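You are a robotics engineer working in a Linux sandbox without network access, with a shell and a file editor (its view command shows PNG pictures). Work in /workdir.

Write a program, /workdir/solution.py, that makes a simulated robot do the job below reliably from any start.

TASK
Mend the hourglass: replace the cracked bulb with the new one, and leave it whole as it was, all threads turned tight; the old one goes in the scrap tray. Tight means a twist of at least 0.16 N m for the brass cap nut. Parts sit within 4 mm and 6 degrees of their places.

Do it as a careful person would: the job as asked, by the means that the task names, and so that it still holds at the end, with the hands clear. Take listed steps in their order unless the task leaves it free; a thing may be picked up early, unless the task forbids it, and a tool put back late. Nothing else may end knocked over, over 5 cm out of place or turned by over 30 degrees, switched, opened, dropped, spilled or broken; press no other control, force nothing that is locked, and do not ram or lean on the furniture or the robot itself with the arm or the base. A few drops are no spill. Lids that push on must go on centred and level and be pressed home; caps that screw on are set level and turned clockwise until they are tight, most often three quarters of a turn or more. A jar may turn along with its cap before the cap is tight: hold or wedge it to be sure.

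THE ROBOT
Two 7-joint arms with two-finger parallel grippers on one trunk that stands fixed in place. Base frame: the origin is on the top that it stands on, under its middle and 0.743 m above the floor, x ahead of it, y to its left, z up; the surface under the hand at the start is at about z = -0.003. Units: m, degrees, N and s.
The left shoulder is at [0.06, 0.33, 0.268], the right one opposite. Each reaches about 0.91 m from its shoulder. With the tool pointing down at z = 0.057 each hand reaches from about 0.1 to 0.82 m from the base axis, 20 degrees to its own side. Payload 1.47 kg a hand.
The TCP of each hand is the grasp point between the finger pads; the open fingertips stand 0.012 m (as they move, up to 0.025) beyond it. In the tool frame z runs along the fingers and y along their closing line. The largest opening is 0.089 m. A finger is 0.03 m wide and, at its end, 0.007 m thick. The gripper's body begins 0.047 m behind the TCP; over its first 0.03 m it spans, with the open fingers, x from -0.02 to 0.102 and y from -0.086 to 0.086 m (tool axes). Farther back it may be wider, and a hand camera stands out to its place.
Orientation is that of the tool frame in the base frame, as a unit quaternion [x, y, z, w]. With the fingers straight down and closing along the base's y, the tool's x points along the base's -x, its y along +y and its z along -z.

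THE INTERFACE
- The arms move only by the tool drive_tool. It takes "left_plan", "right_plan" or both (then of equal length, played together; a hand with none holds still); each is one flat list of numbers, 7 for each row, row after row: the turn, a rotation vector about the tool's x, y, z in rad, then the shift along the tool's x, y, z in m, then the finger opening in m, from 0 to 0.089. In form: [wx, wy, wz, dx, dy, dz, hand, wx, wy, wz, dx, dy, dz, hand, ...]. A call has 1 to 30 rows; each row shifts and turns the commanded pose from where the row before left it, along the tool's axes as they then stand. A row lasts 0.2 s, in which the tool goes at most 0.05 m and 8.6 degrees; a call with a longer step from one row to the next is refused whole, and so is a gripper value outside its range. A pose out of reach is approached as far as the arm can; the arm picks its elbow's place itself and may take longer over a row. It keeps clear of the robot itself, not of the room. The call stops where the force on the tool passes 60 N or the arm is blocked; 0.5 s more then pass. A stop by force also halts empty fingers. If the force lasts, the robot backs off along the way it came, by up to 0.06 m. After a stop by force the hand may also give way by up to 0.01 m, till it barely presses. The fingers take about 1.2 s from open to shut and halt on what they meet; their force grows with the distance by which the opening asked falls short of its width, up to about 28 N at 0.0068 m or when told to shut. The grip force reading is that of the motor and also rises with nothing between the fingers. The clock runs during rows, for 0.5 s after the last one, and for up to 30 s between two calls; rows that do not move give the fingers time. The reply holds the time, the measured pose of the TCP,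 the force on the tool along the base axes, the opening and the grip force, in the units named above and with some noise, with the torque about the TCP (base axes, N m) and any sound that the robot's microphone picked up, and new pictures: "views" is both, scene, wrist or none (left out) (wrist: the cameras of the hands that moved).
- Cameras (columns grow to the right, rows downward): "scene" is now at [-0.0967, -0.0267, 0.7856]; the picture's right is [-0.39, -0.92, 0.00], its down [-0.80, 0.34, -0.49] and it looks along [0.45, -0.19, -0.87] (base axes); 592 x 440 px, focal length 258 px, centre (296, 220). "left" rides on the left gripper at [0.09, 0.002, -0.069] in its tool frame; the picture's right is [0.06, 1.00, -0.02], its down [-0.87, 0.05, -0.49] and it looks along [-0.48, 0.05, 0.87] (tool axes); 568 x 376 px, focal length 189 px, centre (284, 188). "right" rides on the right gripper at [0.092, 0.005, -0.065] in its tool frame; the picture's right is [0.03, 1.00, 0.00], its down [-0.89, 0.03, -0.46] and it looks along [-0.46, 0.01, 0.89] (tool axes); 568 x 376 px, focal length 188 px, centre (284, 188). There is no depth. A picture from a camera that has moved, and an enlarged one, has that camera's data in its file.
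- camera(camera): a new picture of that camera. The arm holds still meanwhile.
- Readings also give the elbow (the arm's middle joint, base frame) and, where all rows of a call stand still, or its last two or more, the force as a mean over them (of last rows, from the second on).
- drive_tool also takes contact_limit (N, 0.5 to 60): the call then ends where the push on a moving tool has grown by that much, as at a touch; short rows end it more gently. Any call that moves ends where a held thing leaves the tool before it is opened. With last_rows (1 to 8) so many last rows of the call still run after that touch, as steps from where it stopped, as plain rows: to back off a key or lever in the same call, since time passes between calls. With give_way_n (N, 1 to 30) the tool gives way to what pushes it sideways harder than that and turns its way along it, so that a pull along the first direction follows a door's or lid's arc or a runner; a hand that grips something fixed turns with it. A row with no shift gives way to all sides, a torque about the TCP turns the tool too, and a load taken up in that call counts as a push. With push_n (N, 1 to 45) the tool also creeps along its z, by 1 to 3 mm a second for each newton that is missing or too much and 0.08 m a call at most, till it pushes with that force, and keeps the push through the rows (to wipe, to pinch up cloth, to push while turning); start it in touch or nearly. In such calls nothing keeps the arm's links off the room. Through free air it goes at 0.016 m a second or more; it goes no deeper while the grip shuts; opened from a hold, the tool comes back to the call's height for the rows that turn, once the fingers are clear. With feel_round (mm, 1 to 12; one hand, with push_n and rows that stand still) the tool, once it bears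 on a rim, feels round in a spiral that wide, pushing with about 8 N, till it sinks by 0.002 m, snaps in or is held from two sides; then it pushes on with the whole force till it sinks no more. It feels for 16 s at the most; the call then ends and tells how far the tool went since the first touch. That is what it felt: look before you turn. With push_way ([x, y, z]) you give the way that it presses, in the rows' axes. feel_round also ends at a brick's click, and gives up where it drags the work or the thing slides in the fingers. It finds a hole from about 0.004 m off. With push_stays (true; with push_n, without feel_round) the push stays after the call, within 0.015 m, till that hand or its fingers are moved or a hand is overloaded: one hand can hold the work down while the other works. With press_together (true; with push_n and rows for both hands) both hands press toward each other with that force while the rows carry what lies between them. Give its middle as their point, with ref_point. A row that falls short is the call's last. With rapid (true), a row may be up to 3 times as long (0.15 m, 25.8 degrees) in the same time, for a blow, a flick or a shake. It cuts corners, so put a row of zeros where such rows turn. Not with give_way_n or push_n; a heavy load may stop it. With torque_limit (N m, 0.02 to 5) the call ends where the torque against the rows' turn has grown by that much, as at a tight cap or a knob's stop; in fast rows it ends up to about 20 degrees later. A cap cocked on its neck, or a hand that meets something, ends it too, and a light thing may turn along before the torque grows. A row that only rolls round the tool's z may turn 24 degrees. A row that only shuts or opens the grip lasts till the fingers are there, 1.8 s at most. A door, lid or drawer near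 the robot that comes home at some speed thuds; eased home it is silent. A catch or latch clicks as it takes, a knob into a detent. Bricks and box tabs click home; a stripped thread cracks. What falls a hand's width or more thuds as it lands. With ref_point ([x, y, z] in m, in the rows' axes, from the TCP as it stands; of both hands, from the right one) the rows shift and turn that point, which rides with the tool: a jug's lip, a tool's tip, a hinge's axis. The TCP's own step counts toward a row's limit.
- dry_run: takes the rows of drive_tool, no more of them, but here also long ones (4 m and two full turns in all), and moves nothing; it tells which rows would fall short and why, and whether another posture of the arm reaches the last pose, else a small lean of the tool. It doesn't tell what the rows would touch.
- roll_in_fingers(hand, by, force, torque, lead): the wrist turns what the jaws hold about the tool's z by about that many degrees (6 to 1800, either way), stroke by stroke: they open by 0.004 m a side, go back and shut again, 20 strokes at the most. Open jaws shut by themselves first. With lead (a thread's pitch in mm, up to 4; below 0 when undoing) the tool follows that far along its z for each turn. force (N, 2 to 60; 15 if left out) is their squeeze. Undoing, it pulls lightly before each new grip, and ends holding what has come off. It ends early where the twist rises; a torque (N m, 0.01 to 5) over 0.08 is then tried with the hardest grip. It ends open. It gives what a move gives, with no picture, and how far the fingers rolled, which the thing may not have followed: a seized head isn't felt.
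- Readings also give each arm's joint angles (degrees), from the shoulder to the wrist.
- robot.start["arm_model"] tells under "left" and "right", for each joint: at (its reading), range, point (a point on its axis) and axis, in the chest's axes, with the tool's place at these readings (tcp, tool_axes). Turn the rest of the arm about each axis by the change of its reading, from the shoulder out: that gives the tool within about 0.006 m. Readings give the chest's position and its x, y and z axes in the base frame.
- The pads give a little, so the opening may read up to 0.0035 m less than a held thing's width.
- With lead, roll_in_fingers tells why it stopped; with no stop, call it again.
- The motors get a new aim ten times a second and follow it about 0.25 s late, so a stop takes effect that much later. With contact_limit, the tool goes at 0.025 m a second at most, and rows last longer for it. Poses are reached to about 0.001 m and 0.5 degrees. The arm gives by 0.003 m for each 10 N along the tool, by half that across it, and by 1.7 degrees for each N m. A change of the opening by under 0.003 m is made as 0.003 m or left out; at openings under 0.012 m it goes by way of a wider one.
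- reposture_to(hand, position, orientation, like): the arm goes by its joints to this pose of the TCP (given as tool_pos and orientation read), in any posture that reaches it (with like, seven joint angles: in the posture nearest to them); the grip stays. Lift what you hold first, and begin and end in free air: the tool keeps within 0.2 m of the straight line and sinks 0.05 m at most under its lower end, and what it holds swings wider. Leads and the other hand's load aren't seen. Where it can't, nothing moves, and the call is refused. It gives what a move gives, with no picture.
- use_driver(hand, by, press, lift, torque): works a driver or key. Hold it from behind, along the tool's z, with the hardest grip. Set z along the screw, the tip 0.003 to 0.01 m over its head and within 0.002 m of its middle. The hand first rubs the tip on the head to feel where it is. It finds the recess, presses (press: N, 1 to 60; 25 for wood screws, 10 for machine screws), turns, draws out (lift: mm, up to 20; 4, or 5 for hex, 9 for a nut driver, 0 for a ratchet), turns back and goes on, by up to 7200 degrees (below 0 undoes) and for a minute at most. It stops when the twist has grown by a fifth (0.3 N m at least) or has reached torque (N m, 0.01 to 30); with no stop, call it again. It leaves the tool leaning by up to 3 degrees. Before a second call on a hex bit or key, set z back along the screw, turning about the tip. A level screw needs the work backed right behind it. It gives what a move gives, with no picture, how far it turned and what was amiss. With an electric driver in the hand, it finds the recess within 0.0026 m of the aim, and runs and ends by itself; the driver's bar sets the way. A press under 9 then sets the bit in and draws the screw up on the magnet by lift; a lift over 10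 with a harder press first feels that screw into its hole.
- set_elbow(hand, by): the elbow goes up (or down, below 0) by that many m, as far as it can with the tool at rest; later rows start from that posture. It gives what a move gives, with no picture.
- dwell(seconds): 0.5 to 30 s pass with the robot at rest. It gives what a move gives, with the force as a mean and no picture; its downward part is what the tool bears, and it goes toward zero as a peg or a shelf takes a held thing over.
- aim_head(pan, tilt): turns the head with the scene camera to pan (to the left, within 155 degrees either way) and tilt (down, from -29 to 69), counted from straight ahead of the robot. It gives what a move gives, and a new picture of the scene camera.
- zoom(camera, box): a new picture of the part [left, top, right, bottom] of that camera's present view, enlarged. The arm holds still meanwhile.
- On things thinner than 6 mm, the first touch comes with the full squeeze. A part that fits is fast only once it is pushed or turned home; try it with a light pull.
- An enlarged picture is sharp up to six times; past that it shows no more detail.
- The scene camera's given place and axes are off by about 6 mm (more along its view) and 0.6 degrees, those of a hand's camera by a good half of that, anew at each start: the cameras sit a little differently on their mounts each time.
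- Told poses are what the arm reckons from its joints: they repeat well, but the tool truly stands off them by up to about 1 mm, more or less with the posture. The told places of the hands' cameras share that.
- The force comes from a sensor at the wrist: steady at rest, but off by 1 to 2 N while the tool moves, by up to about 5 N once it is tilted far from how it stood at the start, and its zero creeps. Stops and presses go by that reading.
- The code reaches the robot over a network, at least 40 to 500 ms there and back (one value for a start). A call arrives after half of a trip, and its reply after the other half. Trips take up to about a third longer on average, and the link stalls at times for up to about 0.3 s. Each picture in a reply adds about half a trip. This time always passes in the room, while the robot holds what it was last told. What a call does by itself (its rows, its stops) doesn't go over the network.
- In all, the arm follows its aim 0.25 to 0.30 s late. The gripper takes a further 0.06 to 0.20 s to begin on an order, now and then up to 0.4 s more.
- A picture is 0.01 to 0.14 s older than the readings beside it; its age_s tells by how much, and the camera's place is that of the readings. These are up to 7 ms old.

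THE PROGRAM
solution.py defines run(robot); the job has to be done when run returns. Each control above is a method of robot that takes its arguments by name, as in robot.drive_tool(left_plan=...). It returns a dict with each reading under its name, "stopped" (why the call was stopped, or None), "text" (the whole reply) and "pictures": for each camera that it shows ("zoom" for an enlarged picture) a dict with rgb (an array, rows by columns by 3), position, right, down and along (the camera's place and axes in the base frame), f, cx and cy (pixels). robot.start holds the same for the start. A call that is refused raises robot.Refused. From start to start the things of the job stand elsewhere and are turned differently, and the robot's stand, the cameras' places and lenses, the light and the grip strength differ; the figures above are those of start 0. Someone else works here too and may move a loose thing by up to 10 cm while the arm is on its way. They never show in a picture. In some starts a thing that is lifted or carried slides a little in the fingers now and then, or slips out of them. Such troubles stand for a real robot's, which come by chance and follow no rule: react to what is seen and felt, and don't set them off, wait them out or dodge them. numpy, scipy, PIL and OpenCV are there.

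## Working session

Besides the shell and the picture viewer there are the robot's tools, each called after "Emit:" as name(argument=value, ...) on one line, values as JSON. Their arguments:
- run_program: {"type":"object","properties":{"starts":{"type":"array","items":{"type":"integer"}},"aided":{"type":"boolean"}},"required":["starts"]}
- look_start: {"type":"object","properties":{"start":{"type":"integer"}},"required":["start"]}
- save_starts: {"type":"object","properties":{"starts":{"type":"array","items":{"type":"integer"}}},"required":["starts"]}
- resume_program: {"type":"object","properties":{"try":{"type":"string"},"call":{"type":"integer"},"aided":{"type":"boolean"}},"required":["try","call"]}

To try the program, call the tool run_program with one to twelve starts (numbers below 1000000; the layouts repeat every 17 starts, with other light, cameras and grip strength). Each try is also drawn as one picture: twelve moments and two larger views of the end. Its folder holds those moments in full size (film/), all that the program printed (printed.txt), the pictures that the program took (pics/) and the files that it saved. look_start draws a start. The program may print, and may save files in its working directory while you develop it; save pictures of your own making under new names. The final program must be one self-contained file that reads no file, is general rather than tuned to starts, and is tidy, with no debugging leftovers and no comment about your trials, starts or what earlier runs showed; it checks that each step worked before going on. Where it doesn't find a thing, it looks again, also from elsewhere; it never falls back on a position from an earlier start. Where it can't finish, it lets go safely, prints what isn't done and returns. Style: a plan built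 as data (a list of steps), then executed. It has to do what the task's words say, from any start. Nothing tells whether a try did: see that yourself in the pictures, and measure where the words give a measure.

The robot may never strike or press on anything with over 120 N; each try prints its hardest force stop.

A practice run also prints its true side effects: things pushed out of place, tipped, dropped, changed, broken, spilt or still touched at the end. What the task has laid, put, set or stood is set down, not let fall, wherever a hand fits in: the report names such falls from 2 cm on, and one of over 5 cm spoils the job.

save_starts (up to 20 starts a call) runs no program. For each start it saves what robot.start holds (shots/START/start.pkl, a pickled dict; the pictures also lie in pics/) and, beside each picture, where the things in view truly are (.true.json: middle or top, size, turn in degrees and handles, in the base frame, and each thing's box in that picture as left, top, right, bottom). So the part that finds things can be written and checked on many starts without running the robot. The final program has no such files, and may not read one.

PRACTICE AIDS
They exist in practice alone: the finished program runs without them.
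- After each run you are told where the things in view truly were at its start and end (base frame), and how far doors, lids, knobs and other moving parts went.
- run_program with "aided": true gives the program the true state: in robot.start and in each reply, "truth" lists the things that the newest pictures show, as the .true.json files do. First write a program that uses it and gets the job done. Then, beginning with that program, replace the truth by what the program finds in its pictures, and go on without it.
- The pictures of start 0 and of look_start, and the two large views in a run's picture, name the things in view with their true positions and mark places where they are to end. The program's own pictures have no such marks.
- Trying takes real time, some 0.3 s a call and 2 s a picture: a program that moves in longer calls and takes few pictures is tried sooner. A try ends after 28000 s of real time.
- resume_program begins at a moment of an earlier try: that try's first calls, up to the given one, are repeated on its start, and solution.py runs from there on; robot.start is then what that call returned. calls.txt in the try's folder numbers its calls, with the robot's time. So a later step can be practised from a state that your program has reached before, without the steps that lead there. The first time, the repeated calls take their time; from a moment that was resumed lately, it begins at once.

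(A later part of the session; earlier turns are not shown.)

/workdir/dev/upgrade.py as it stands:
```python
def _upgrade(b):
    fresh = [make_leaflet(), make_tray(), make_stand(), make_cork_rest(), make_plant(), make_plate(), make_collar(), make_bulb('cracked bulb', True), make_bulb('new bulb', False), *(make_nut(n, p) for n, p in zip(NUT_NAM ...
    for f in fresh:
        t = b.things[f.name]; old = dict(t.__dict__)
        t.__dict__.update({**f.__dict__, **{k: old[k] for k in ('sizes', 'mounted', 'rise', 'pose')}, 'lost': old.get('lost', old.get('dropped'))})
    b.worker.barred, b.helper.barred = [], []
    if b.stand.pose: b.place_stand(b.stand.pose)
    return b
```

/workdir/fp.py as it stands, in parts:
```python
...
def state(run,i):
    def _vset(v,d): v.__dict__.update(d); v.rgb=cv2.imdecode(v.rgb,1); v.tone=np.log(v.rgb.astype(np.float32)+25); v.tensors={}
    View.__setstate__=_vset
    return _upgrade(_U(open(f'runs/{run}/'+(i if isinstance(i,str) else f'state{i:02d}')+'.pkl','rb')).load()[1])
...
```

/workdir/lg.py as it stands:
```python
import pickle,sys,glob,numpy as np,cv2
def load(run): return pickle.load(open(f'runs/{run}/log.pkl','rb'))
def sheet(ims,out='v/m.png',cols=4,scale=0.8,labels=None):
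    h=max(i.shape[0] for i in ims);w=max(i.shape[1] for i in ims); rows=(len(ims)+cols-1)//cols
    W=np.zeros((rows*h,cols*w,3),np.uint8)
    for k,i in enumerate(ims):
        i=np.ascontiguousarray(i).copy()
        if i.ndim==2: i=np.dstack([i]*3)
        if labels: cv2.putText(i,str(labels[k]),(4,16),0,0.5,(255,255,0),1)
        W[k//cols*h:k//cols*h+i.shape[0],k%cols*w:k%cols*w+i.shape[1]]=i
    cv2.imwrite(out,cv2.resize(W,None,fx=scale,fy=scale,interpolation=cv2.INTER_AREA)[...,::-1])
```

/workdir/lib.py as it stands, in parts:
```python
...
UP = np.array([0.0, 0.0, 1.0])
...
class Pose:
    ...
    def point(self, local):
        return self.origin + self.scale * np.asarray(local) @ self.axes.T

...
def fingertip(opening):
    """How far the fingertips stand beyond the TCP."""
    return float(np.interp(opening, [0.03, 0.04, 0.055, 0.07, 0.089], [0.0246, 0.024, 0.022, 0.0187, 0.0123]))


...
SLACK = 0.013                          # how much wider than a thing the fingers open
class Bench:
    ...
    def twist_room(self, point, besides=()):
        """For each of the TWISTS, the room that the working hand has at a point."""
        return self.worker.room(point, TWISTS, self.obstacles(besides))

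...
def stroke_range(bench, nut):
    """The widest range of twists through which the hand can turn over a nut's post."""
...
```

```bash
cd /workdir; timeout 570 python mock.py 17 18 19 20 22 23 24 25 26 27 28 29 30 31 32 33 2>&1 | cut -c1-3,50-250; cat tq.py | head -20
```

```text
0 v right [  0. -50.] shift [0. 0.] [304, 304, 304] 45,-50:d17,r58 46,-43:d16,r30 40,-56:d18,r48 44,-30:d16,r44 33,-60:d19,r56 hold 0 [ 54.  72.  -0.  47.  57.  64. -17.] 0s [304, 304, 304] t948 calls 484
1 veft [ 60. -85.] shift [0.03 0.01] [304, 304, 304] 39,9:d30,r31 21,2:d22,r21 42,17:d40,r27 48,27:d50,r52 18,-4:d16,r33 hold 0 [-14.   6.   2. 157.  42.  62. 105.] 0s [128, 304, 120] t1068 calls 550 pics
   
2 veft [ 60. -85.] shift [0. 0.] [304, 304, 304] 42,16:d29,r26 43,25:d38,r32 24,3:d16,r21 47,37:d50,r57 41,2:d16,r21 hold 0 [ -1.  10.   2. 151.  64.  56. -67.] 0s [304, 304, 120] t1002 calls 504 pics 150
3 v 5s left [ 60. -60.] shift [0. 0.] [304, 304, 304] 33,7:d20,r34 33,16:d29,r50 36,23:d36,r28 17,-7:d16,r42 38,31:d44,r27 hold 0 [ -1.  15.   2. 142.  60.  58. 116.] 0s [304, 304, 48] t1032 calls 537 pic
5 v left [ 60. -85.] shift [0.04 0.01] [304, 304, 304] 36,-1:d20,r24 19,9:d28,r48 39,-9:d16,r22 49,36:d59,r62 42,4:d28,r21 hold 0 [-16.   7.   2. 154.  46.  61. 108.] 0s [176, 304, 104] t1069 calls 548 pi
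6 v left [0. 0.] shift [ 0.03 -0.02] [304, 304, 304] 24,-7:d17,r56 32,-6:d19,r49 28,-13:d24,r35 42,-9:d29,r57 21,-13:d22,r28 hold 0 [ 40.  18.   3. 138.  71.  53. 120.] 0s [304, 304, 136] t1015 calls 530 
7 vleft [0. 0.] shift [0. 0.] [304, 304, 304] 38,-10:d17,r59 30,-11:d16,r35 22,-13:d18,r49 48,-7:d23,r42 35,-17:d23,r34 hold 0 [ 27.  19.   3. 137.  73.  52. 121.] 0s [304, 304, 112] t964 calls 499 pics 1
   
   
   
8 v5s left [0. 0.] shift [ 0.04 -0.01] [304, 304, 304] 27,-19:d16,r50 27,12:d18,r61 37,-8:d18,r67 36,3:d18,r57 33,-15:d16,r38 hold 0 [ 22.   7.   2. 155.  52.  59. 109.] 0s [96, 304, 304] t1031 calls 542 
9 vs left [ 60. -85.] shift [-0.01  0.13] [304, 304, 304] 22,4:d16,r22 37,7:d27,r33 40,14:d34,r32 45,25:d45,r52 35,37:d51,r40 hold 0 [ 14.   8.   2. 153.  40.  63. -74.] 0s [104, 304, 72] t1097 calls 576 
10 s left [0. 0.] shift [0. 0.] [304, 304, 304] 21,-1:d16,r27 16,-9:d15,r37 33,1:d15,r19 37,57:d71,r63 22,55:d69,r31 hold 0 [ -3.  13.   2. 146.  60.  58. 115.] 0s [304, 304, 40] t1059 calls 552 pics 165
11  left [  0. -25.] shift [0. 0.] [304, 304, 304] 21,7:d19,r47 29,-21:d17,r59 19,-12:d17,r58 34,57:d61,r64 24,-16:d16,r28 hold 0 [  9.  19.   3. 138.  66.  55. 120.] 0s [304, 304, 120] t994 calls 500 pic
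12 s left [ 60. -60.] shift [0. 0.] [304, 304, 304] 29,-21:d17,r62 39,-9:d18,r74 34,-16:d17,r46 43,1:d23,r43 21,10:d15,r38 hold 0 [ 21.   2.   2. 163.  64.  56. 109.] 0s [112, 304, 304] t970 calls 499 pic
13 left [  60. -110.] shift [0. 0.] [304, 304, 304] 21,2:d18,r21 39,34:d50,r39 33,39:d53,r32 50,37:d56,r71 41,-6:d15,r20 hold 0 [ -4.   6.   2. 156.  48.  61. 107.] 0s [120, 304, 144] t1036 calls 515 pics
14  4s left [0. 0.] shift [0. 0.] [304, 304, 304] 41,2:d16,r54 34,-1:d18,r48 22,0:d18,r63 28,-10:d27,r69 42,-4:d23,r24 hold 0 [  32.   22.   33.  138. -153.   31.   62.] 0s [304, 304, 192] t953 calls 490 
15 4s left [ 60. -60.] shift [0. 0.] [304, 304, 304] 27,-19:d18,r61 33,-15:d17,r38 39,-8:d19,r55 30,12:d17,r42 45,-4:d24,r39 hold 0 [ 23.  15.   2. 143.  51.  62. -67.] 0s [152, 304, 112] t984 calls 508 p
16 ft [  60. -110.] shift [0.04 0.08] [304, 304, 304] 33,34:d54,r39 16,-7:d16,r33 31,42:d61,r49 42,46:d67,r66 27,49:d69,r45 hold 0 [-16.   8.   2. 154.  41.  63. 106.] 0s [136, 304, 112] t1120 calls 558 p
import re,sys,glob
for f in sorted(glob.glob(f'runs/{sys.argv[1]}*/log.txt')):
    on=False;o='';tw=0
    for l in open(f):
        if ' STEP ' in l: on='tighten' in l; o+=' ||' if on else ''
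        m=re.search(r'tw(-?\d+) F .* T (-?[\d.]+)',l)
        if on and m:
            t=int(m[1])
            if ('tighten_nut/stroke ' in l and t<=tw and ' w 0.03' not in l) or re.search(r'/tighten_nut \d',l) or re.search(r' tighten_nut \d',l): o+=' %d%s%s'%(tw-t,'S' if 'STOP' in l else ':',m[2].replace('0.','.'))
            if 'fit' not in l: tw=t
        if on and 'fit match stand' in l: o+=' y%s'%re.search(r' y(-?[\d.]+)',l)[1] if 'Y' in sys.argv else ''
    print(f[14:-8],o)
```

```bash
cd /workdir; python tq.py 033; cat > g6.py <<'E'
import glob
from fp import *
for r,i in [(r[5:],22) for r in sorted(glob.glob('runs/033_*'))]+[(f'030_start{n}',18) for n in (122,139)]+[('029_start112',18),('026_start105',18)]:
    b=state(r,i); b.worker.opening=b.nuts[0].span+SLACK; o=[]
    for nut in b.nuts:
        room=b.twist_room(b.stand.pose.point(nut.seat)+(nut.grip+fingertip(nut.span))*UP,b.hourglass)
        o.append('%3d (%2d %2d %2d)'%(np.ptp(stroke_range(b,nut)),*(1e3*np.percentile(room,[50,70,100]))))
    print(r,*o)
E
python g6.py; grep -c TEXT runs/033_*/log.txt | grep -v ":0"
```

```text
128  || 89:.16 89:.21 90:.18 15S-.02 7:.18 || 90:.06 90:.01 91:.05 2S-.02 8:.16 || 77:.17 78:.19 76:.16 8S-.05 7:.23
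130  || 90:.1 90:.09 90:.06 28S-.07 8:.18 || 89S-.02 11S-.07 8:.17 || 8S.05 21S-.04 8:.16
140  || 90:.08 90:.08 90:.08 0S-.02 7:.17 || 90:.13 90:.11 90:.08 7S-.06 8:.19 || 83:.07 83:.02 84:.0 19S-.05 8:.17
141  || 15S-.11 1S-.08 7:.19 || 25S-.05 1S-.07 8:.24 || 24S-.07 1S-.1 7:.26
142  || 7S-.19 1S-.22 7:.25 || 8S-.25 1S-.21 7:.33 || 10S-.15 1S-.19 7:.19
143  || 24S-.02 1S-.02 7:.19 || 27S-.02 1S-.05 7:.24 || 46S-.03 17S-.12 7:.23
144  || 76:.01 78:.0 78:.0 25S-.1 7:.15 || 90:.08 90:.15 90:.15 5S-.11 8:.15 || 90:-.05 90:-.05 90:-.05 3S-.13 8:.06
145  || 26S-.19 3S-.23 7:.3 || 31S-.2 8S-.19 7:.32 || 31S-.12 14S-.22 7:.28
146  || 51S-.03 23S-.12 8:.2 || 42S-.04 15S-.08 8:.25 || 25:.17 24:.18 24:.14 5S-.08 8:.17
147  || 9S-.15 1S-.06 7:.16 || 13S-.12 0S-.16 7:.22 || 10S-.11 1S-.2 7:.28
148  || 17S-.03 1S-.02 7:.24 || 32S-.06 6S-.12 7:.28 || 38S-.04 11S-.07 7:.27
149  || 38S-.05 10S-.13 7:.27 || 21S-.08 1S-.03 8:.23 || 25S-.04 1S-.11 7:.2
033_start128 104 (20 22 30) 304 (70 74 80)  96 (19 28 29)
033_start130 304 (69 76 86) 240 (44 49 49) 256 (49 49 49)
033_start140 304 (45 45 55) 304 (82 82 97) 104 (31 34 37)
033_start141 168 (47 47 48) 304 (74 84 88) 104 (10 10 10)
033_start142 304 (48 48 48) 304 (67 75 85) 136 (42 46 48)
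033_start143 304 (49 49 57) 304 (86 86 95) 112 (33 37 49)
033_start144  96 (17 20 24) 304 (70 70 78) 304 (43 44 47)
033_start145 128 (38 38 38) 304 (59 67 80)  88 (15 29 29)
033_start146 304 (55 55 57) 304 (91 92 97)  32 ( 9  9 23)
033_start147 304 (66 67 83) 304 (46 49 49) 256 (49 49 49)
033_start148 112 (17 20 29) 304 (77 78 88) 304 (46 46 49)
033_start149 120 (17 20 35) 304 (72 73 75) 304 (46 46 55)
030_start122 304 (56 57 58) 304 (94 94 100) 112 (16 17 37)
030_start139 304 (56 56 63) 304 (86 86 93)  64 (12 14 32)
029_start112 304 (42 54 56) 304 (86 89 94)  32 ( 7 10 20)
026_start105 304 (57 57 57) 304 (94 94 102)  88 (15 15 35)
```

```bash
cd /workdir && ls && grep -n "def stroke_range" -A45 dev/p*.py && grep -n "def free_twists" -A30 dev/p*.py
```

```text
build.py
cal.pkl
cal.py
d1.py
d2.py
d3.py
d4.py
d5.py
d6.py
d7.py
d8.py
dev
e1.py
e2.py
e3.py
e4.py
ed.py
ev.py
fp.py
g1.py
g2.py
g3.py
g4.py
g5.py
g6.py
l2.sh
l3.sh
l4.sh
lay.py
lg.py
lib.py
lib_old.py
lv.sh
m1.sh
mock.py
mont.py
multi.py
pics
q1.py
runs
s1.py
s2.py
sh.sh
shots
solution.py
start0
sv.py
t1.py
t10.py
t2.py
t3.py
t4.py
t5.py
t6.py
t7.py
t8.py
t9.py
tq.py
ty.py
v
vis.py
wk.py
dev/p8_steps.py:162:def stroke_range(bench, nut):
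dev/p8_steps.py-163-    """The widest range of twists through which the hand can turn over a nut's post."""
dev/p8_steps.py-164-    seat = bench.stand.pose.point(nut.seat)
dev/p8_steps.py-165-    free = bench.free_twists(seat + (nut.grip + fingertip(nut.span)) * UP, bench.hourglass)
dev/p8_steps.py-166-    run = max(np.split(free, np.flatnonzero(np.diff(free) > 9) + 1), key=len)
dev/p8_steps.py-167-    if len(run) < 5:
dev/p8_steps.py-168-        raise Trouble(f'the hand has no room to turn the {nut.name}')
dev/p8_steps.py-169-    return run[0], run[-1]
dev/p8_steps.py-170-
dev/p8_steps.py-171-
dev/p8_steps.py-172-def stroke(bench, nut, start, end, rate=ROW_ROLL, **options):
dev/p8_steps.py-173-    """Grip a nut anew at one twist and turn it to another; tells whether the twist stopped it."""
dev/p8_steps.py-174-    arm = bench.worker
dev/p8_steps.py-175-    if arm.opening == 0.0:
dev/p8_steps.py-176-        arm.play(arm.fingers(nut.span + SLACK) + arm.roll(start - arm.twist))
dev/p8_steps.py-177-        seen = bench.glance(bench.stand, 0.01)
dev/p8_steps.py-178-        if not seen:
dev/p8_steps.py-179-            raise Trouble('the stand is no longer where it was seen')
dev/p8_steps.py-180-        if apart(seen.point(nut.seat), arm.position) < SLACK / 2:    # the nut is still between the fingers
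dev/p8_steps.py-181-            bench.place_stand(seen)
dev/p8_steps.py-182-            arm.settle(arm.pose_for(at_height(0.6 * nut.grasp + 0.4 * arm.position, nut.grasp[2]), start))
dev/p8_steps.py-183-    start = arm.twist
dev/p8_steps.py-184-    stopped = arm.play(arm.fingers(0.0) + arm.roll(end - start, max((end - start) / 360 * PITCH, -nut.rise), rate),
dev/p8_steps.py-185-                       **options)
dev/p8_steps.py-186-    if not arm.pinches(nut):
dev/p8_steps.py-187-        nut.mounted, nut.lost = False, True
dev/p8_steps.py-188-        raise Trouble(f'the fingers lost the {nut.name}')
dev/p8_steps.py-189-    nut.rise = float(np.clip(nut.rise + (arm.twist - start) / 360 * PITCH, 0, THREAD))
dev/p8_steps.py-190-    bench.place_stand(bench.stand.pose)
dev/p8_steps.py-191-    return 'torque' in (stopped or '')
dev/p8_steps.py-192-
dev/p8_steps.py-193-
dev/p8_steps.py-194-def is_threaded(arm):
dev/p8_steps.py-195-    """Tell by a light pull whether the nut in the fingers is on its thread."""
dev/p8_steps.py-196-    return arm.creep(arm.position[2] + 0.012, 2.5, MM)
dev/p8_steps.py-197-
dev/p8_steps.py-198-
dev/p8_steps.py-199-def carry_nut(arm, nut):
dev/p8_steps.py-200-    """Note that a nut has come up off its stud with the fingers."""
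dev/p8_steps.py-201-    nut.pose = nut.pose.upright(nut.pose.origin[2] + arm.position[2] - nut.grasp[2])
dev/p8_steps.py-202-    arm.carry(nut)
dev/p8_steps.py-203-
dev/p8_steps.py-204-
dev/p8_steps.py-205-def reach_for_nut(bench, nut, sweep):
dev/p8_steps.py-206-    """Bring the fingers around a nut on its stud, ready for a stroke by an angle; gives the stroke's two twists."""
dev/p8_steps.py-207-    bench.worker.opening = nut.span + SLACK
dev/p6_bench.py:50:    def free_twists(self, point, besides=()):
dev/p6_bench.py-51-        room = self.twist_room(point, besides)
dev/p6_bench.py-52-        return TWISTS[room >= min(CLEARANCE, room.max() - 3 * MM)]
dev/p6_bench.py-53-
dev/p6_bench.py-54-    def best_twist(self, room, liking=0.0):
dev/p6_bench.py-55-        return TWISTS[np.argmax(np.minimum(room, 0.04) - 5e-5 * np.abs(TWISTS - liking))]
dev/p6_bench.py-56-
dev/p6_bench.py-57-    def go(self, point, twist):
dev/p6_bench.py-58-        if not self.worker.load:
dev/p6_bench.py-59-            self.straighten()
dev/p6_bench.py-60-        self.worker.travel(point, twist, self.obstacles())
dev/p6_bench.py-61-
dev/p6_bench.py-62-    def straighten(self):
dev/p6_bench.py-63-        self.worker.straighten(self.bodies())
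dev/p6_bench.py-64-
dev/p6_bench.py-65-    def look_from(self, point, twist, *subject):
dev/p6_bench.py-66-        """A picture from a place, or from as near to it as the hand gets."""
dev/p6_bench.py-67-        arm = self.worker
dev/p6_bench.py-68-        with suppress(Trouble):
dev/p6_bench.py-69-            self.go(point + max(FOLDED + 0.02 - apart(point, arm.shoulder), 0) * toward(arm.azimuth(point)), twist)
dev/p6_bench.py-70-        return arm.view(*subject)
dev/p6_bench.py-71-
dev/p6_bench.py-72-    def place_stand(self, pose):
dev/p6_bench.py-73-        """Note where the stand is, with all that is mounted in it, and what it looks like now."""
dev/p6_bench.py-74-        self.stand.pose = pose
dev/p6_bench.py-75-        for part in self.hourglass[1:]:
dev/p6_bench.py-76-            part.pose = pose.shifted(part.seat + part.rise * UP)
dev/p6_bench.py-77-        if self.plate.mounted:
dev/p6_bench.py-78-            bare_post = np.vstack([STUD, copies(HOLE, self.plate.seat)])
dev/p6_bench.py-79-            self.stand.outline = np.vstack([BASE, copies(RIM, self.plate.seat)])
dev/p6_bench.py-80-            self.stand.detail = np.vstack([copies(self.plate.outline, self.plate.seat), *(
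```

```bash
cd /workdir && cat g6.py; cat build.py; wc -l dev/p*.py
```

```text
import glob
from fp import *
for r,i in [(r[5:],22) for r in sorted(glob.glob('runs/033_*'))]+[(f'030_start{n}',18) for n in (122,139)]+[('029_start112',18),('026_start105',18)]:
    b=state(r,i); b.worker.opening=b.nuts[0].span+SLACK; o=[]
    for nut in b.nuts:
        room=b.twist_room(b.stand.pose.point(nut.seat)+(nut.grip+fingertip(nut.span))*UP,b.hourglass)
        o.append('%3d (%2d %2d %2d)'%(np.ptp(stroke_range(b,nut)),*(1e3*np.percentile(room,[50,70,100]))))
    print(r,*o)
"""build.py [final | debug [steps=0-5,8] [state=RUN:INDEX] [extra=FILE]] [out=FILE]"""
import sys,glob,zlib,base64
opt=dict(a.split('=') for a in sys.argv[1:] if '=' in a)
src='\n\n\n'.join(open(f).read().strip('\n') for f in sorted(glob.glob('dev/p[0-9]_*.py')))+'\n'
if 'final' not in sys.argv:
    o=''
    if 'steps' in opt: o+='STEPS = %r\n'%[i for r in opt['steps'].split(',') for i in range(int(r.split('-')[0]),int(r.split('-')[-1])+1)]
    if 'state' in opt:
        run,i=opt['state'].split(':'); o+='STATE = %r\n'%base64.b64encode(zlib.compress(open(f'runs/{run}/'+(f'state{int(i):02d}' if i.isdigit() else i)+'.pkl','rb').read()))
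        print([l for l in open(f'runs/{run}/log.txt') if f'STEP {i} ' in l])
    if 'extra' in opt: o+=open(opt['extra']).read()
    src+=open('dev/tail.py').read().replace('#OPTIONS\n',open('dev/upgrade.py').read()+o)
open(opt.get('out','solution.py'),'w').write(src); print(len(src.split('\n')),'lines')
  106 dev/p1_geometry.py
   89 dev/p2_shapes.py
  202 dev/p3_vision.py
  177 dev/p4_things.py
  382 dev/p5_arm.py
  303 dev/p6_bench.py
  240 dev/p7_fallen.py
  557 dev/p8_steps.py
 2056 total
```

```bash
cd /workdir && cat dev/p1_geometry.py dev/p2_shapes.py dev/p3_vision.py
```

```text
"""Mend the hourglass: take it apart, swap the cracked bulb for the new one and rebuild it.

One arm does the work and finds each part with its hand camera by fitting the part's outline;
the other arm holds the stand down while the nuts are tightened. Lengths are in metres and angles
in degrees. The plan is the list PLAN at the end of the file.
"""
from contextlib import suppress
from dataclasses import dataclass
from functools import cached_property
from itertools import product

import cv2
import numpy as np
from scipy.spatial.transform import Rotation

MM = 0.001
UP = np.array([0.0, 0.0, 1.0])


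class Trouble(Exception):
    """A step did not work out."""


class FellShort(Trouble):
    """An arm did not get where it was sent."""


# ---------------------------------------------------------------- geometry

def wrap(angle, period=360.0):
    return (angle + period / 2) % period - period / 2


def heading(vector):
    return np.degrees(np.arctan2(vector[..., 1], vector[..., 0]))


def toward(angle):
    """Level unit vector(s) with the given heading(s)."""
    a = np.radians(angle)
    return np.stack([np.cos(a), np.sin(a), np.zeros_like(a)], -1)


def apart(a, b):
    """Distance as seen from above."""
    return np.linalg.norm(np.asarray(a)[..., :2] - np.asarray(b)[..., :2], axis=-1)


def at_height(point, z):
    return np.array([point[0], point[1], z])


def turned(rotvec):
    return Rotation.from_rotvec(np.radians(rotvec)).as_matrix()


def turn_of(matrix):
    return np.degrees(Rotation.from_matrix(matrix).as_rotvec())


def tipped(yaw, tilt):
    """Axes of a thing whose top has sunk by an angle toward the heading yaw."""
    return turned(yaw * UP) @ turned([0, tilt, 0])


def downward(yaw, lean=0.0):
    """Tool axes with the fingers down and the camera's side toward the heading yaw, raised by lean."""
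    return tipped(yaw, -lean) @ np.diag([1.0, -1.0, -1.0])


def grid(low, high, step, z):
    xs, ys = (np.arange(low[i], high[i] + step / 2, step) for i in (0, 1))
    return np.stack(np.meshgrid(xs, ys, [z], indexing='ij'), -1).reshape(-1, 3)


@dataclass
class Pose:
    """Where a thing is: the middle of its foot, its axes and its size against the nominal one."""
    origin: np.ndarray
    axes: np.ndarray
    scale: float = 1.0

    @property
    def yaw(self):
        return heading(self.axes[:, 0])

    @property
    def tilt(self):
        return float(np.degrees(np.arccos(np.clip(self.axes[2, 2], -1, 1))))

    def point(self, local):
        return self.origin + self.scale * np.asarray(local) @ self.axes.T

    def shifted(self, local):
        return Pose(self.point(local), self.axes, self.scale)

    def carrying(self, local):
        return Pose(self.point(local.origin), self.axes @ local.axes, local.scale)

    def seen_from(self, frame):
        return Pose((self.origin - frame.origin) @ frame.axes, frame.axes.T @ self.axes, self.scale)

    def upright(self, height):
        return Pose(at_height(self.origin, height), turned(self.yaw * UP), self.scale)


# ---------------------------------------------------------------- shapes
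# An outline is an array of edge bits. A bit is seen as an edge where one of its two faces is
# turned to the camera and the other away; a crease is also seen where both are turned to it.

POINT, TANGENT, FACE_A, FACE_B, CREASE = slice(0, 3), slice(3, 6), slice(6, 9), slice(9, 12), 12


def lathe(profile, count, creases=(), sides=()):
    """Outline of a round thing from its (radius, height) profile in mm, foot first.

    Each inner corner of the profile makes a ring of bits. Each number in sides is a place along
    the profile (1.5 is halfway from corner 1 to corner 2) that gets bits for the flanks.
    """
    profile = np.array(profile, float) * MM
    angles = np.arange(count) * 360 / count
    out, around = toward(angles), toward(angles + 90)
    slants = np.diff(profile, axis=0)
    slants /= np.linalg.norm(slants, axis=1, keepdims=True)

    def facing(i, shift=0.0):
        return slants[i, 1] * toward(angles + shift) - slants[i, 0] * UP

    bits = [np.column_stack([r * out + z * UP, around, facing(i - 1), facing(i),
                             np.full(count, i in creases)])
            for i, (r, z) in enumerate(profile[1:-1], 1)]
    for side in sides:
        i = int(side)
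        r, z = profile[i] + side % 1 * (profile[i + 1] - profile[i])
        bits.append(np.column_stack([r * out + z * UP, slants[i, 0] * out + slants[i, 1] * UP,
                                     facing(i, -180 / count), facing(i, 180 / count), np.zeros(count)]))
    return np.vstack(bits)


def wires(corners, count):
    """Outline of the straight edges through the corners (mm), seen from any side."""
    corners = np.array(corners, float) * MM
    shares = np.linspace(0.1, 0.9, count)
    return np.array([[*(a + share * (b - a)), *(b - a) / np.linalg.norm(b - a), *UP, *-UP, 1]
                     for a, b in zip(corners, corners[1:]) for share in shares])


def oblong(length, width, height, count):
    signs = [(1, 1), (-1, 1), (-1, -1), (1, -1), (1, 1)]
    return wires([(x * length / 2, y * width / 2, height) for x, y in signs], count)


def copies(outline, places):
    return np.vstack([outline + np.pad(place, (0, 10)) for place in np.atleast_2d(places)])


POSTS = 0.052 * toward(np.array([0.0, 120.0, 240.0]))
STAND_RADIUS = 0.068
BASE_TOP, SOCKET_FLOOR, PLATE_SEAT, STUD_TOP = 0.027, 0.021, 0.159, 0.1775
PLATE_HEIGHT, KNOB_TOP, COLLAR_SEAT = 0.012, 0.032, 0.1265
PITCH = 0.9 * MM
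THREAD = 4.5 * MM                      # a nut keeps to its thread at least this far over its seat

NUT = lathe([(0, 0), (3.2, 0), (9.8, 0), (9.8, 10.3), (6, 14.5), (3, 16), (0, 16.5)], 40,
            creases=[1, 2, 3], sides=[2.3, 2.7])
COLLAR = lathe([(9, 0), (18, 0), (18, 11), (8.7, 11), (8.7, 0)], 40, creases=[2, 3])
PLUG = lathe([(0, 126.5), (8, 126.5), (8, 132.5), (6.8, 134.3), (0, 134.3)], 30, creases=[3])
GLASS = lathe([(0, 0), (16.5, 0), (16.5, 9), (22.5, 14), (25.7, 25), (25.2, 37), (19, 49), (3, 66), (19.5, 82),
               (25.2, 94), (26, 109), (24.3, 119), (17, 126.5)], 24, sides=np.arange(1.25, 12, 0.5))
SAND = lathe([(24.4, 20), (24.4, 33), (0, 33)], 30, creases=[1])
RIM = lathe([(0, 0), (68, 0), (68, 10), (66.3, 12), (0, 12)], 72, creases=[2, 3])
KNOB = lathe([(8, 18), (12, 22), (12, 29), (9.5, 32), (0, 32)], 24)
HOLE = lathe([(9, 12), (4.9, 12), (3.6, 11), (3.6, 0)], 20, creases=[1, 2])
BASE = lathe([(0, 0), (68, 0), (68, 25), (66, 27)], 60, creases=[2])
SOCKET = lathe([(30, 26.5), (17.5, 26.5), (17.5, 21)], 30, creases=[1])
STUD = lathe([(3, 171), (3, 175.5), (1.85, 177.4), (0, 177.4)], 16, creases=[2], sides=[0.5])
LEDGE = lathe([(4, 155), (6.9, 157), (6.9, 159), (0, 159)], 24, creases=[2])
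PILLAR = lathe([(5.3, 40), (5.3, 140)], 16, sides=[0.1, 0.2, 0.3, 0.7, 0.8, 0.9])


def fingertip(opening):
    """How far the fingertips stand beyond the TCP."""
    return float(np.interp(opening, [0.03, 0.04, 0.055, 0.07, 0.089], [0.0246, 0.024, 0.022, 0.0187, 0.0123]))


def finger_blocks(opening):
    """Corners of boxes, in the tool's frame, that enclose the fingers."""
    tip, inner = fingertip(opening), opening / 2
    spans = [((-0.017, 0.017), (inner - 0.001, inner + 0.009), (tip - 0.04, tip + 0.001)),
             ((-0.012, 0.012), (inner + 0.002, inner + 0.017), (tip - 0.05, tip - 0.008)),
             ((-0.017, 0.017), (inner + 0.000, inner + 0.032), (tip - 0.085, tip - 0.042))]
    return [np.array([(x, side * y, z) for x in xs for y in ys for z in zs])
            for xs, ys, zs in spans for side in (-1, 1)]


# ---------------------------------------------------------------- vision

class View:
    """A picture with its camera. A hand camera's view also knows its tool and mounting error."""

    def __init__(self, picture, tool=None, opening=0.0, mount_error=np.zeros(6)):
        self.rgb = np.asarray(picture['rgb'])
        self.tone = np.log(self.rgb.astype(np.float32) + 25)
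        self.focal = picture['f']
        self.centre = np.array([picture['cx'], picture['cy']]) - 0.5
        self.told_origin = np.array(picture['position'], float)
        told = np.column_stack([picture['right'], picture['down'], picture['along']])
        self.told_axes = turned(turn_of(told))
        self.tool = tool
        self.correct(mount_error)
        self.clear = np.zeros(self.rgb.shape[:2], np.uint8)
        self.clear[2:-2, 2:-2] = 1
        if tool is not None:
            for block in finger_blocks(opening):
                self.hide(tool.point(block))
        self.tensors = {}

    def correct(self, error):
        """Apply a mounting error: a shift along the tool's axes, a turn about the camera's."""
        self.error = np.array(error)
        self.origin = self.told_origin + (self.tool.axes @ self.error[:3] if self.tool else 0)
        self.axes = self.told_axes @ turned(self.error[3:])

    def hide(self, corners):
        """Leave out what lies behind the convex body with these corners."""
        pixels = np.clip(self.project(corners), -20000, 20000).astype(np.int32)
        cv2.fillConvexPoly(self.clear, cv2.convexHull(pixels), 0)

    def project(self, points):
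        local = (points - self.origin) @ self.axes
        return self.centre + self.focal * local[..., :2] / np.maximum(local[..., 2:], 1e-4)

    def pixel_size(self, point):
        return max((point - self.origin) @ self.axes[:, 2], 0.02) / self.focal

    def read(self, image, pixels):
        """Values of an image at the pixels, and which of the pixels are in clear view."""
        rows = np.clip(pixels[..., 1] + 0.5, 0, image.shape[0] - 1).astype(np.intp)
        columns = np.clip(pixels[..., 0] + 0.5, 0, image.shape[1] - 1).astype(np.intp)
        return image[rows, columns], self.clear[rows, columns] > 0

    @cached_property
    def tint(self):
        """How much cooler, rosier and lighter than the table's wood each pixel is."""
        red, green, blue = np.log(cv2.medianBlur(self.rgb, 5) + 4.0).transpose(2, 0, 1)
        tint = np.dstack([blue - red, (red + blue) / 2 - green, (red + green + blue) / 3])
        wood, clear = self.read(tint, self.project(grid((0.15, -0.3), (0.42, 0.5), 0.01, 0.0)))
        return tint - np.median(wood[clear] if clear.any() else wood, axis=0)

    def shows(self, colour, points):
        """Which of the points have a tint within these bounds, and which are in clear view."""
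        tint, clear = self.read(self.tint, self.project(points))
        return ((tint > colour[0]) & (tint < colour[1])).all(-1) & clear, clear

    def tensor(self, blur):
        """Products (xx, xy, yy) of the colour gradient, in units of the picture's grain."""
        blur = float(np.clip(round(blur * 2) / 2, 1.0, 5.0))
        if blur not in self.tensors:
            smooth = cv2.GaussianBlur(self.tone, (0, 0), blur)
            gx, gy = (cv2.Scharr(smooth, -1, 1 - i, i) * (blur / 32) for i in (0, 1))
            products = np.dstack([(gx * gx).sum(2), (gx * gy).sum(2), (gy * gy).sum(2)])
            grain = np.percentile(products[..., 0] + products[..., 2], 35)
            self.tensors[blur] = products / (6 * grain + 0.02 ** 2)
        return self.tensors[blur]


def edge_power(tensor, normals):
    """Squared gradient across an edge with these normals, and how like that edge it is (0 to 1)."""
    nx, ny = normals[..., 0], normals[..., 1]
    across = np.maximum(tensor[..., 0] * nx * nx + 2 * tensor[..., 1] * nx * ny
                        + tensor[..., 2] * ny * ny, 0)
    along = np.maximum(tensor[..., 0] + tensor[..., 2] - across, 0)
    return across, across / (across + 10 * along + 1)


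def trace(view, outline, pose, shifts=0.0):
    """Pixels and picture normals of an outline's bits, and which of them make an edge there."""
    points = pose.point(outline[:, POINT]) + shifts
    sight = view.origin - points
    first, second = (np.einsum('...ij,ij->...i', sight, outline[:, face] @ pose.axes.T) > 0
                     for face in (FACE_A, FACE_B))
    pixels = view.project(points)
    along = view.project(points + 1e-4 * outline[:, TANGENT] @ pose.axes.T) - pixels
    along /= np.linalg.norm(along, axis=-1, keepdims=True) + 1e-12
    shown = (first != second) | (first & (outline[:, CREASE] > 0))
    return pixels, along[..., ::-1] * [1, -1], shown


def edge_scores(views, outline, pose, origins, step):
    """For each origin, the share of the outline that the views show as edges."""
    found, seen, wanted = np.zeros((3, len(origins)))
    for view in views:
        tensor = view.tensor(0.5 * step / view.pixel_size(origins.mean(0) + outline[:, 2].mean() * UP))
        for part in np.array_split(np.arange(len(origins)), len(origins) * len(outline) // 200000 + 1):
            pixels, normals, shown = trace(view, outline, pose, (origins[part] - pose.origin)[:, None])
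            values, clear = view.read(tensor, pixels)
            found[part] += (edge_power(values, normals)[1] * (shown & clear)).sum(1)
            seen[part] += (shown & clear).sum(1)
            wanted[part] += shown.sum(1)
    return found / np.maximum(seen, 0.5 * wanted + 1e-9)


def colour_shares(views, colour, points):
    """For each row of points, the share of them that the views show in that colour."""
    matching, clear = np.sum([view.shows(colour, points) for view in views], axis=(0, -1))
    return matching / np.maximum(clear, 0.5 * len(views) * points.shape[-2])


def around(point, reach, step):
    return grid(point[:2] - reach, point[:2] + reach, step, point[2])


def search(views, outline, pose, origins, step, turns=(0.0,), sizes=(1.0,), colours=()):
    """The pose, at one of the origins, in which an outline matches best, and how well.

    Colours are pairs of a colour and the points of the thing that should show it.
    """
    best, best_score = pose, 0.0
    for turn, size in product(turns, sizes):
        trial = Pose(pose.origin, turned(turn * UP) @ pose.axes, size * pose.scale)
        shares = np.ones(len(origins))
        for colour, points in colours:
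            shares *= colour_shares(views, colour, trial.point(points) + (origins - pose.origin)[:, None])
        if not shares.any():
            continue
        likely = np.flatnonzero(shares > 0.3 * shares.max())
        scores = shares[likely] * edge_scores(views, outline, trial, origins[likely], step)
        if scores.max() > best_score:
            best, best_score = Pose(origins[likely[scores.argmax()]], trial.axes, trial.scale), scores.max()
    return best, best_score


def nearest_edges(view, outline, pose, spread):
    """The shown bits of an outline, each with the picture's edge near it, its normal and a weight."""
    pixels, normals, shown = trace(view, outline, pose)
    shown &= view.read(view.clear, pixels)[1]
    pixels, normals = pixels[shown], normals[shown]
    if not shown.any():
        return outline[shown, POINT], pixels, normals, np.zeros(0)
    offsets = np.arange(-np.ceil(2.5 * spread) - 1, np.ceil(2.5 * spread) + 1.5)
    lines = (pixels[:, None] + offsets[:, None] * normals[:, None]).astype(np.float32)
    tensor = cv2.remap(view.tensor(max(1.0, spread / 4)), lines[..., 0], lines[..., 1], cv2.INTER_LINEAR)
    across, likeness = edge_power(tensor, normals[:, None])
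    before, here, after = np.sqrt([across[:, :-2], across[:, 1:-1], across[:, 2:]])
    likeness = likeness[:, 1:-1] * ((here > before) & (here >= after))
    merit = likeness * here ** 0.3 * np.exp(-0.5 * (offsets[1:-1] / spread) ** 2)
    pick = np.arange(len(pixels)), merit.argmax(1)
    bend = np.minimum(before[pick] - 2 * here[pick] + after[pick], -1e-6)
    offset = offsets[1:-1][pick[1]] + np.clip(0.5 * (before[pick] - after[pick]) / bend, -0.5, 0.5)
    return outline[shown, POINT], pixels + offset[:, None] * normals, normals, likeness[pick]


def fit(views, outline, pose, xy=3 * MM, z=0.0, tilt=0.0, yaw=0.0, scale=0.0, mount=(0.0,) * 6,
        spread=1.2 * MM):
    """Pull an outline onto the edges in the views. Each keyword says how uncertain that is.

    Gives the pose and the share of the outline that lies on edges, with all directions counting
    alike. With a mount uncertainty the views' common mounting error is fitted too.
    """
    freedom = np.array([xy, xy, z, tilt, tilt, yaw, scale, *mount])
    free = np.flatnonzero(freedom)
    first_error = views[0].error

    def posed(steps):
        change = np.zeros(len(freedom))
        change[free] = steps * freedom[free]
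        if any(mount):
            for view in views:
                view.correct(first_error + change[7:])
        return Pose(pose.origin + change[:3], turned(change[3:6]) @ pose.axes, pose.scale + change[6])

    def misses(steps):
        trial = posed(steps)
        return np.concatenate([((view.project(trial.point(bits)) - edges) * normals).sum(1) / width
                               for view, width, (bits, edges, normals, _) in zip(views, widths, matches)])

    sizes = np.array([view.pixel_size(pose.point(outline[:, POINT].mean(0))) for view in views])
    steps = np.zeros(len(free))
    for tolerance in np.geomspace(spread, 0.35 * MM, 8):
        widths = np.maximum(tolerance / sizes, 1.0)
        matches = [nearest_edges(view, outline, posed(steps), w) for view, w in zip(views, widths)]
        quality = np.concatenate([match[3] for match in matches])
        miss = misses(steps)
        slopes = np.column_stack([(misses(steps + 0.01 * e) - miss) / 0.01 for e in np.eye(len(free))])
        for _ in range(4):
            weights = quality / (1 + miss ** 2) ** 2
            move = -np.linalg.solve(slopes.T * weights @ slopes + np.eye(len(free)),
                                    slopes.T @ (weights * miss) + steps)
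            steps, miss = steps + move, miss + slopes @ move
    result = posed(steps)
    wanted = sum(trace(view, outline, result)[2].sum() for view in views)
    ways = np.concatenate([heading(match[2]) % 180 // 30 + 6 * i for i, match in enumerate(matches)]).astype(int)
    weights = 1 / np.maximum(np.bincount(ways)[ways], 3)
    share = weights @ (quality * (np.abs(miss) < 1.5)) / max(weights.sum(), 1)
    return result, float(share * min(1, 2 * len(miss) / max(wanted, 1)))
```

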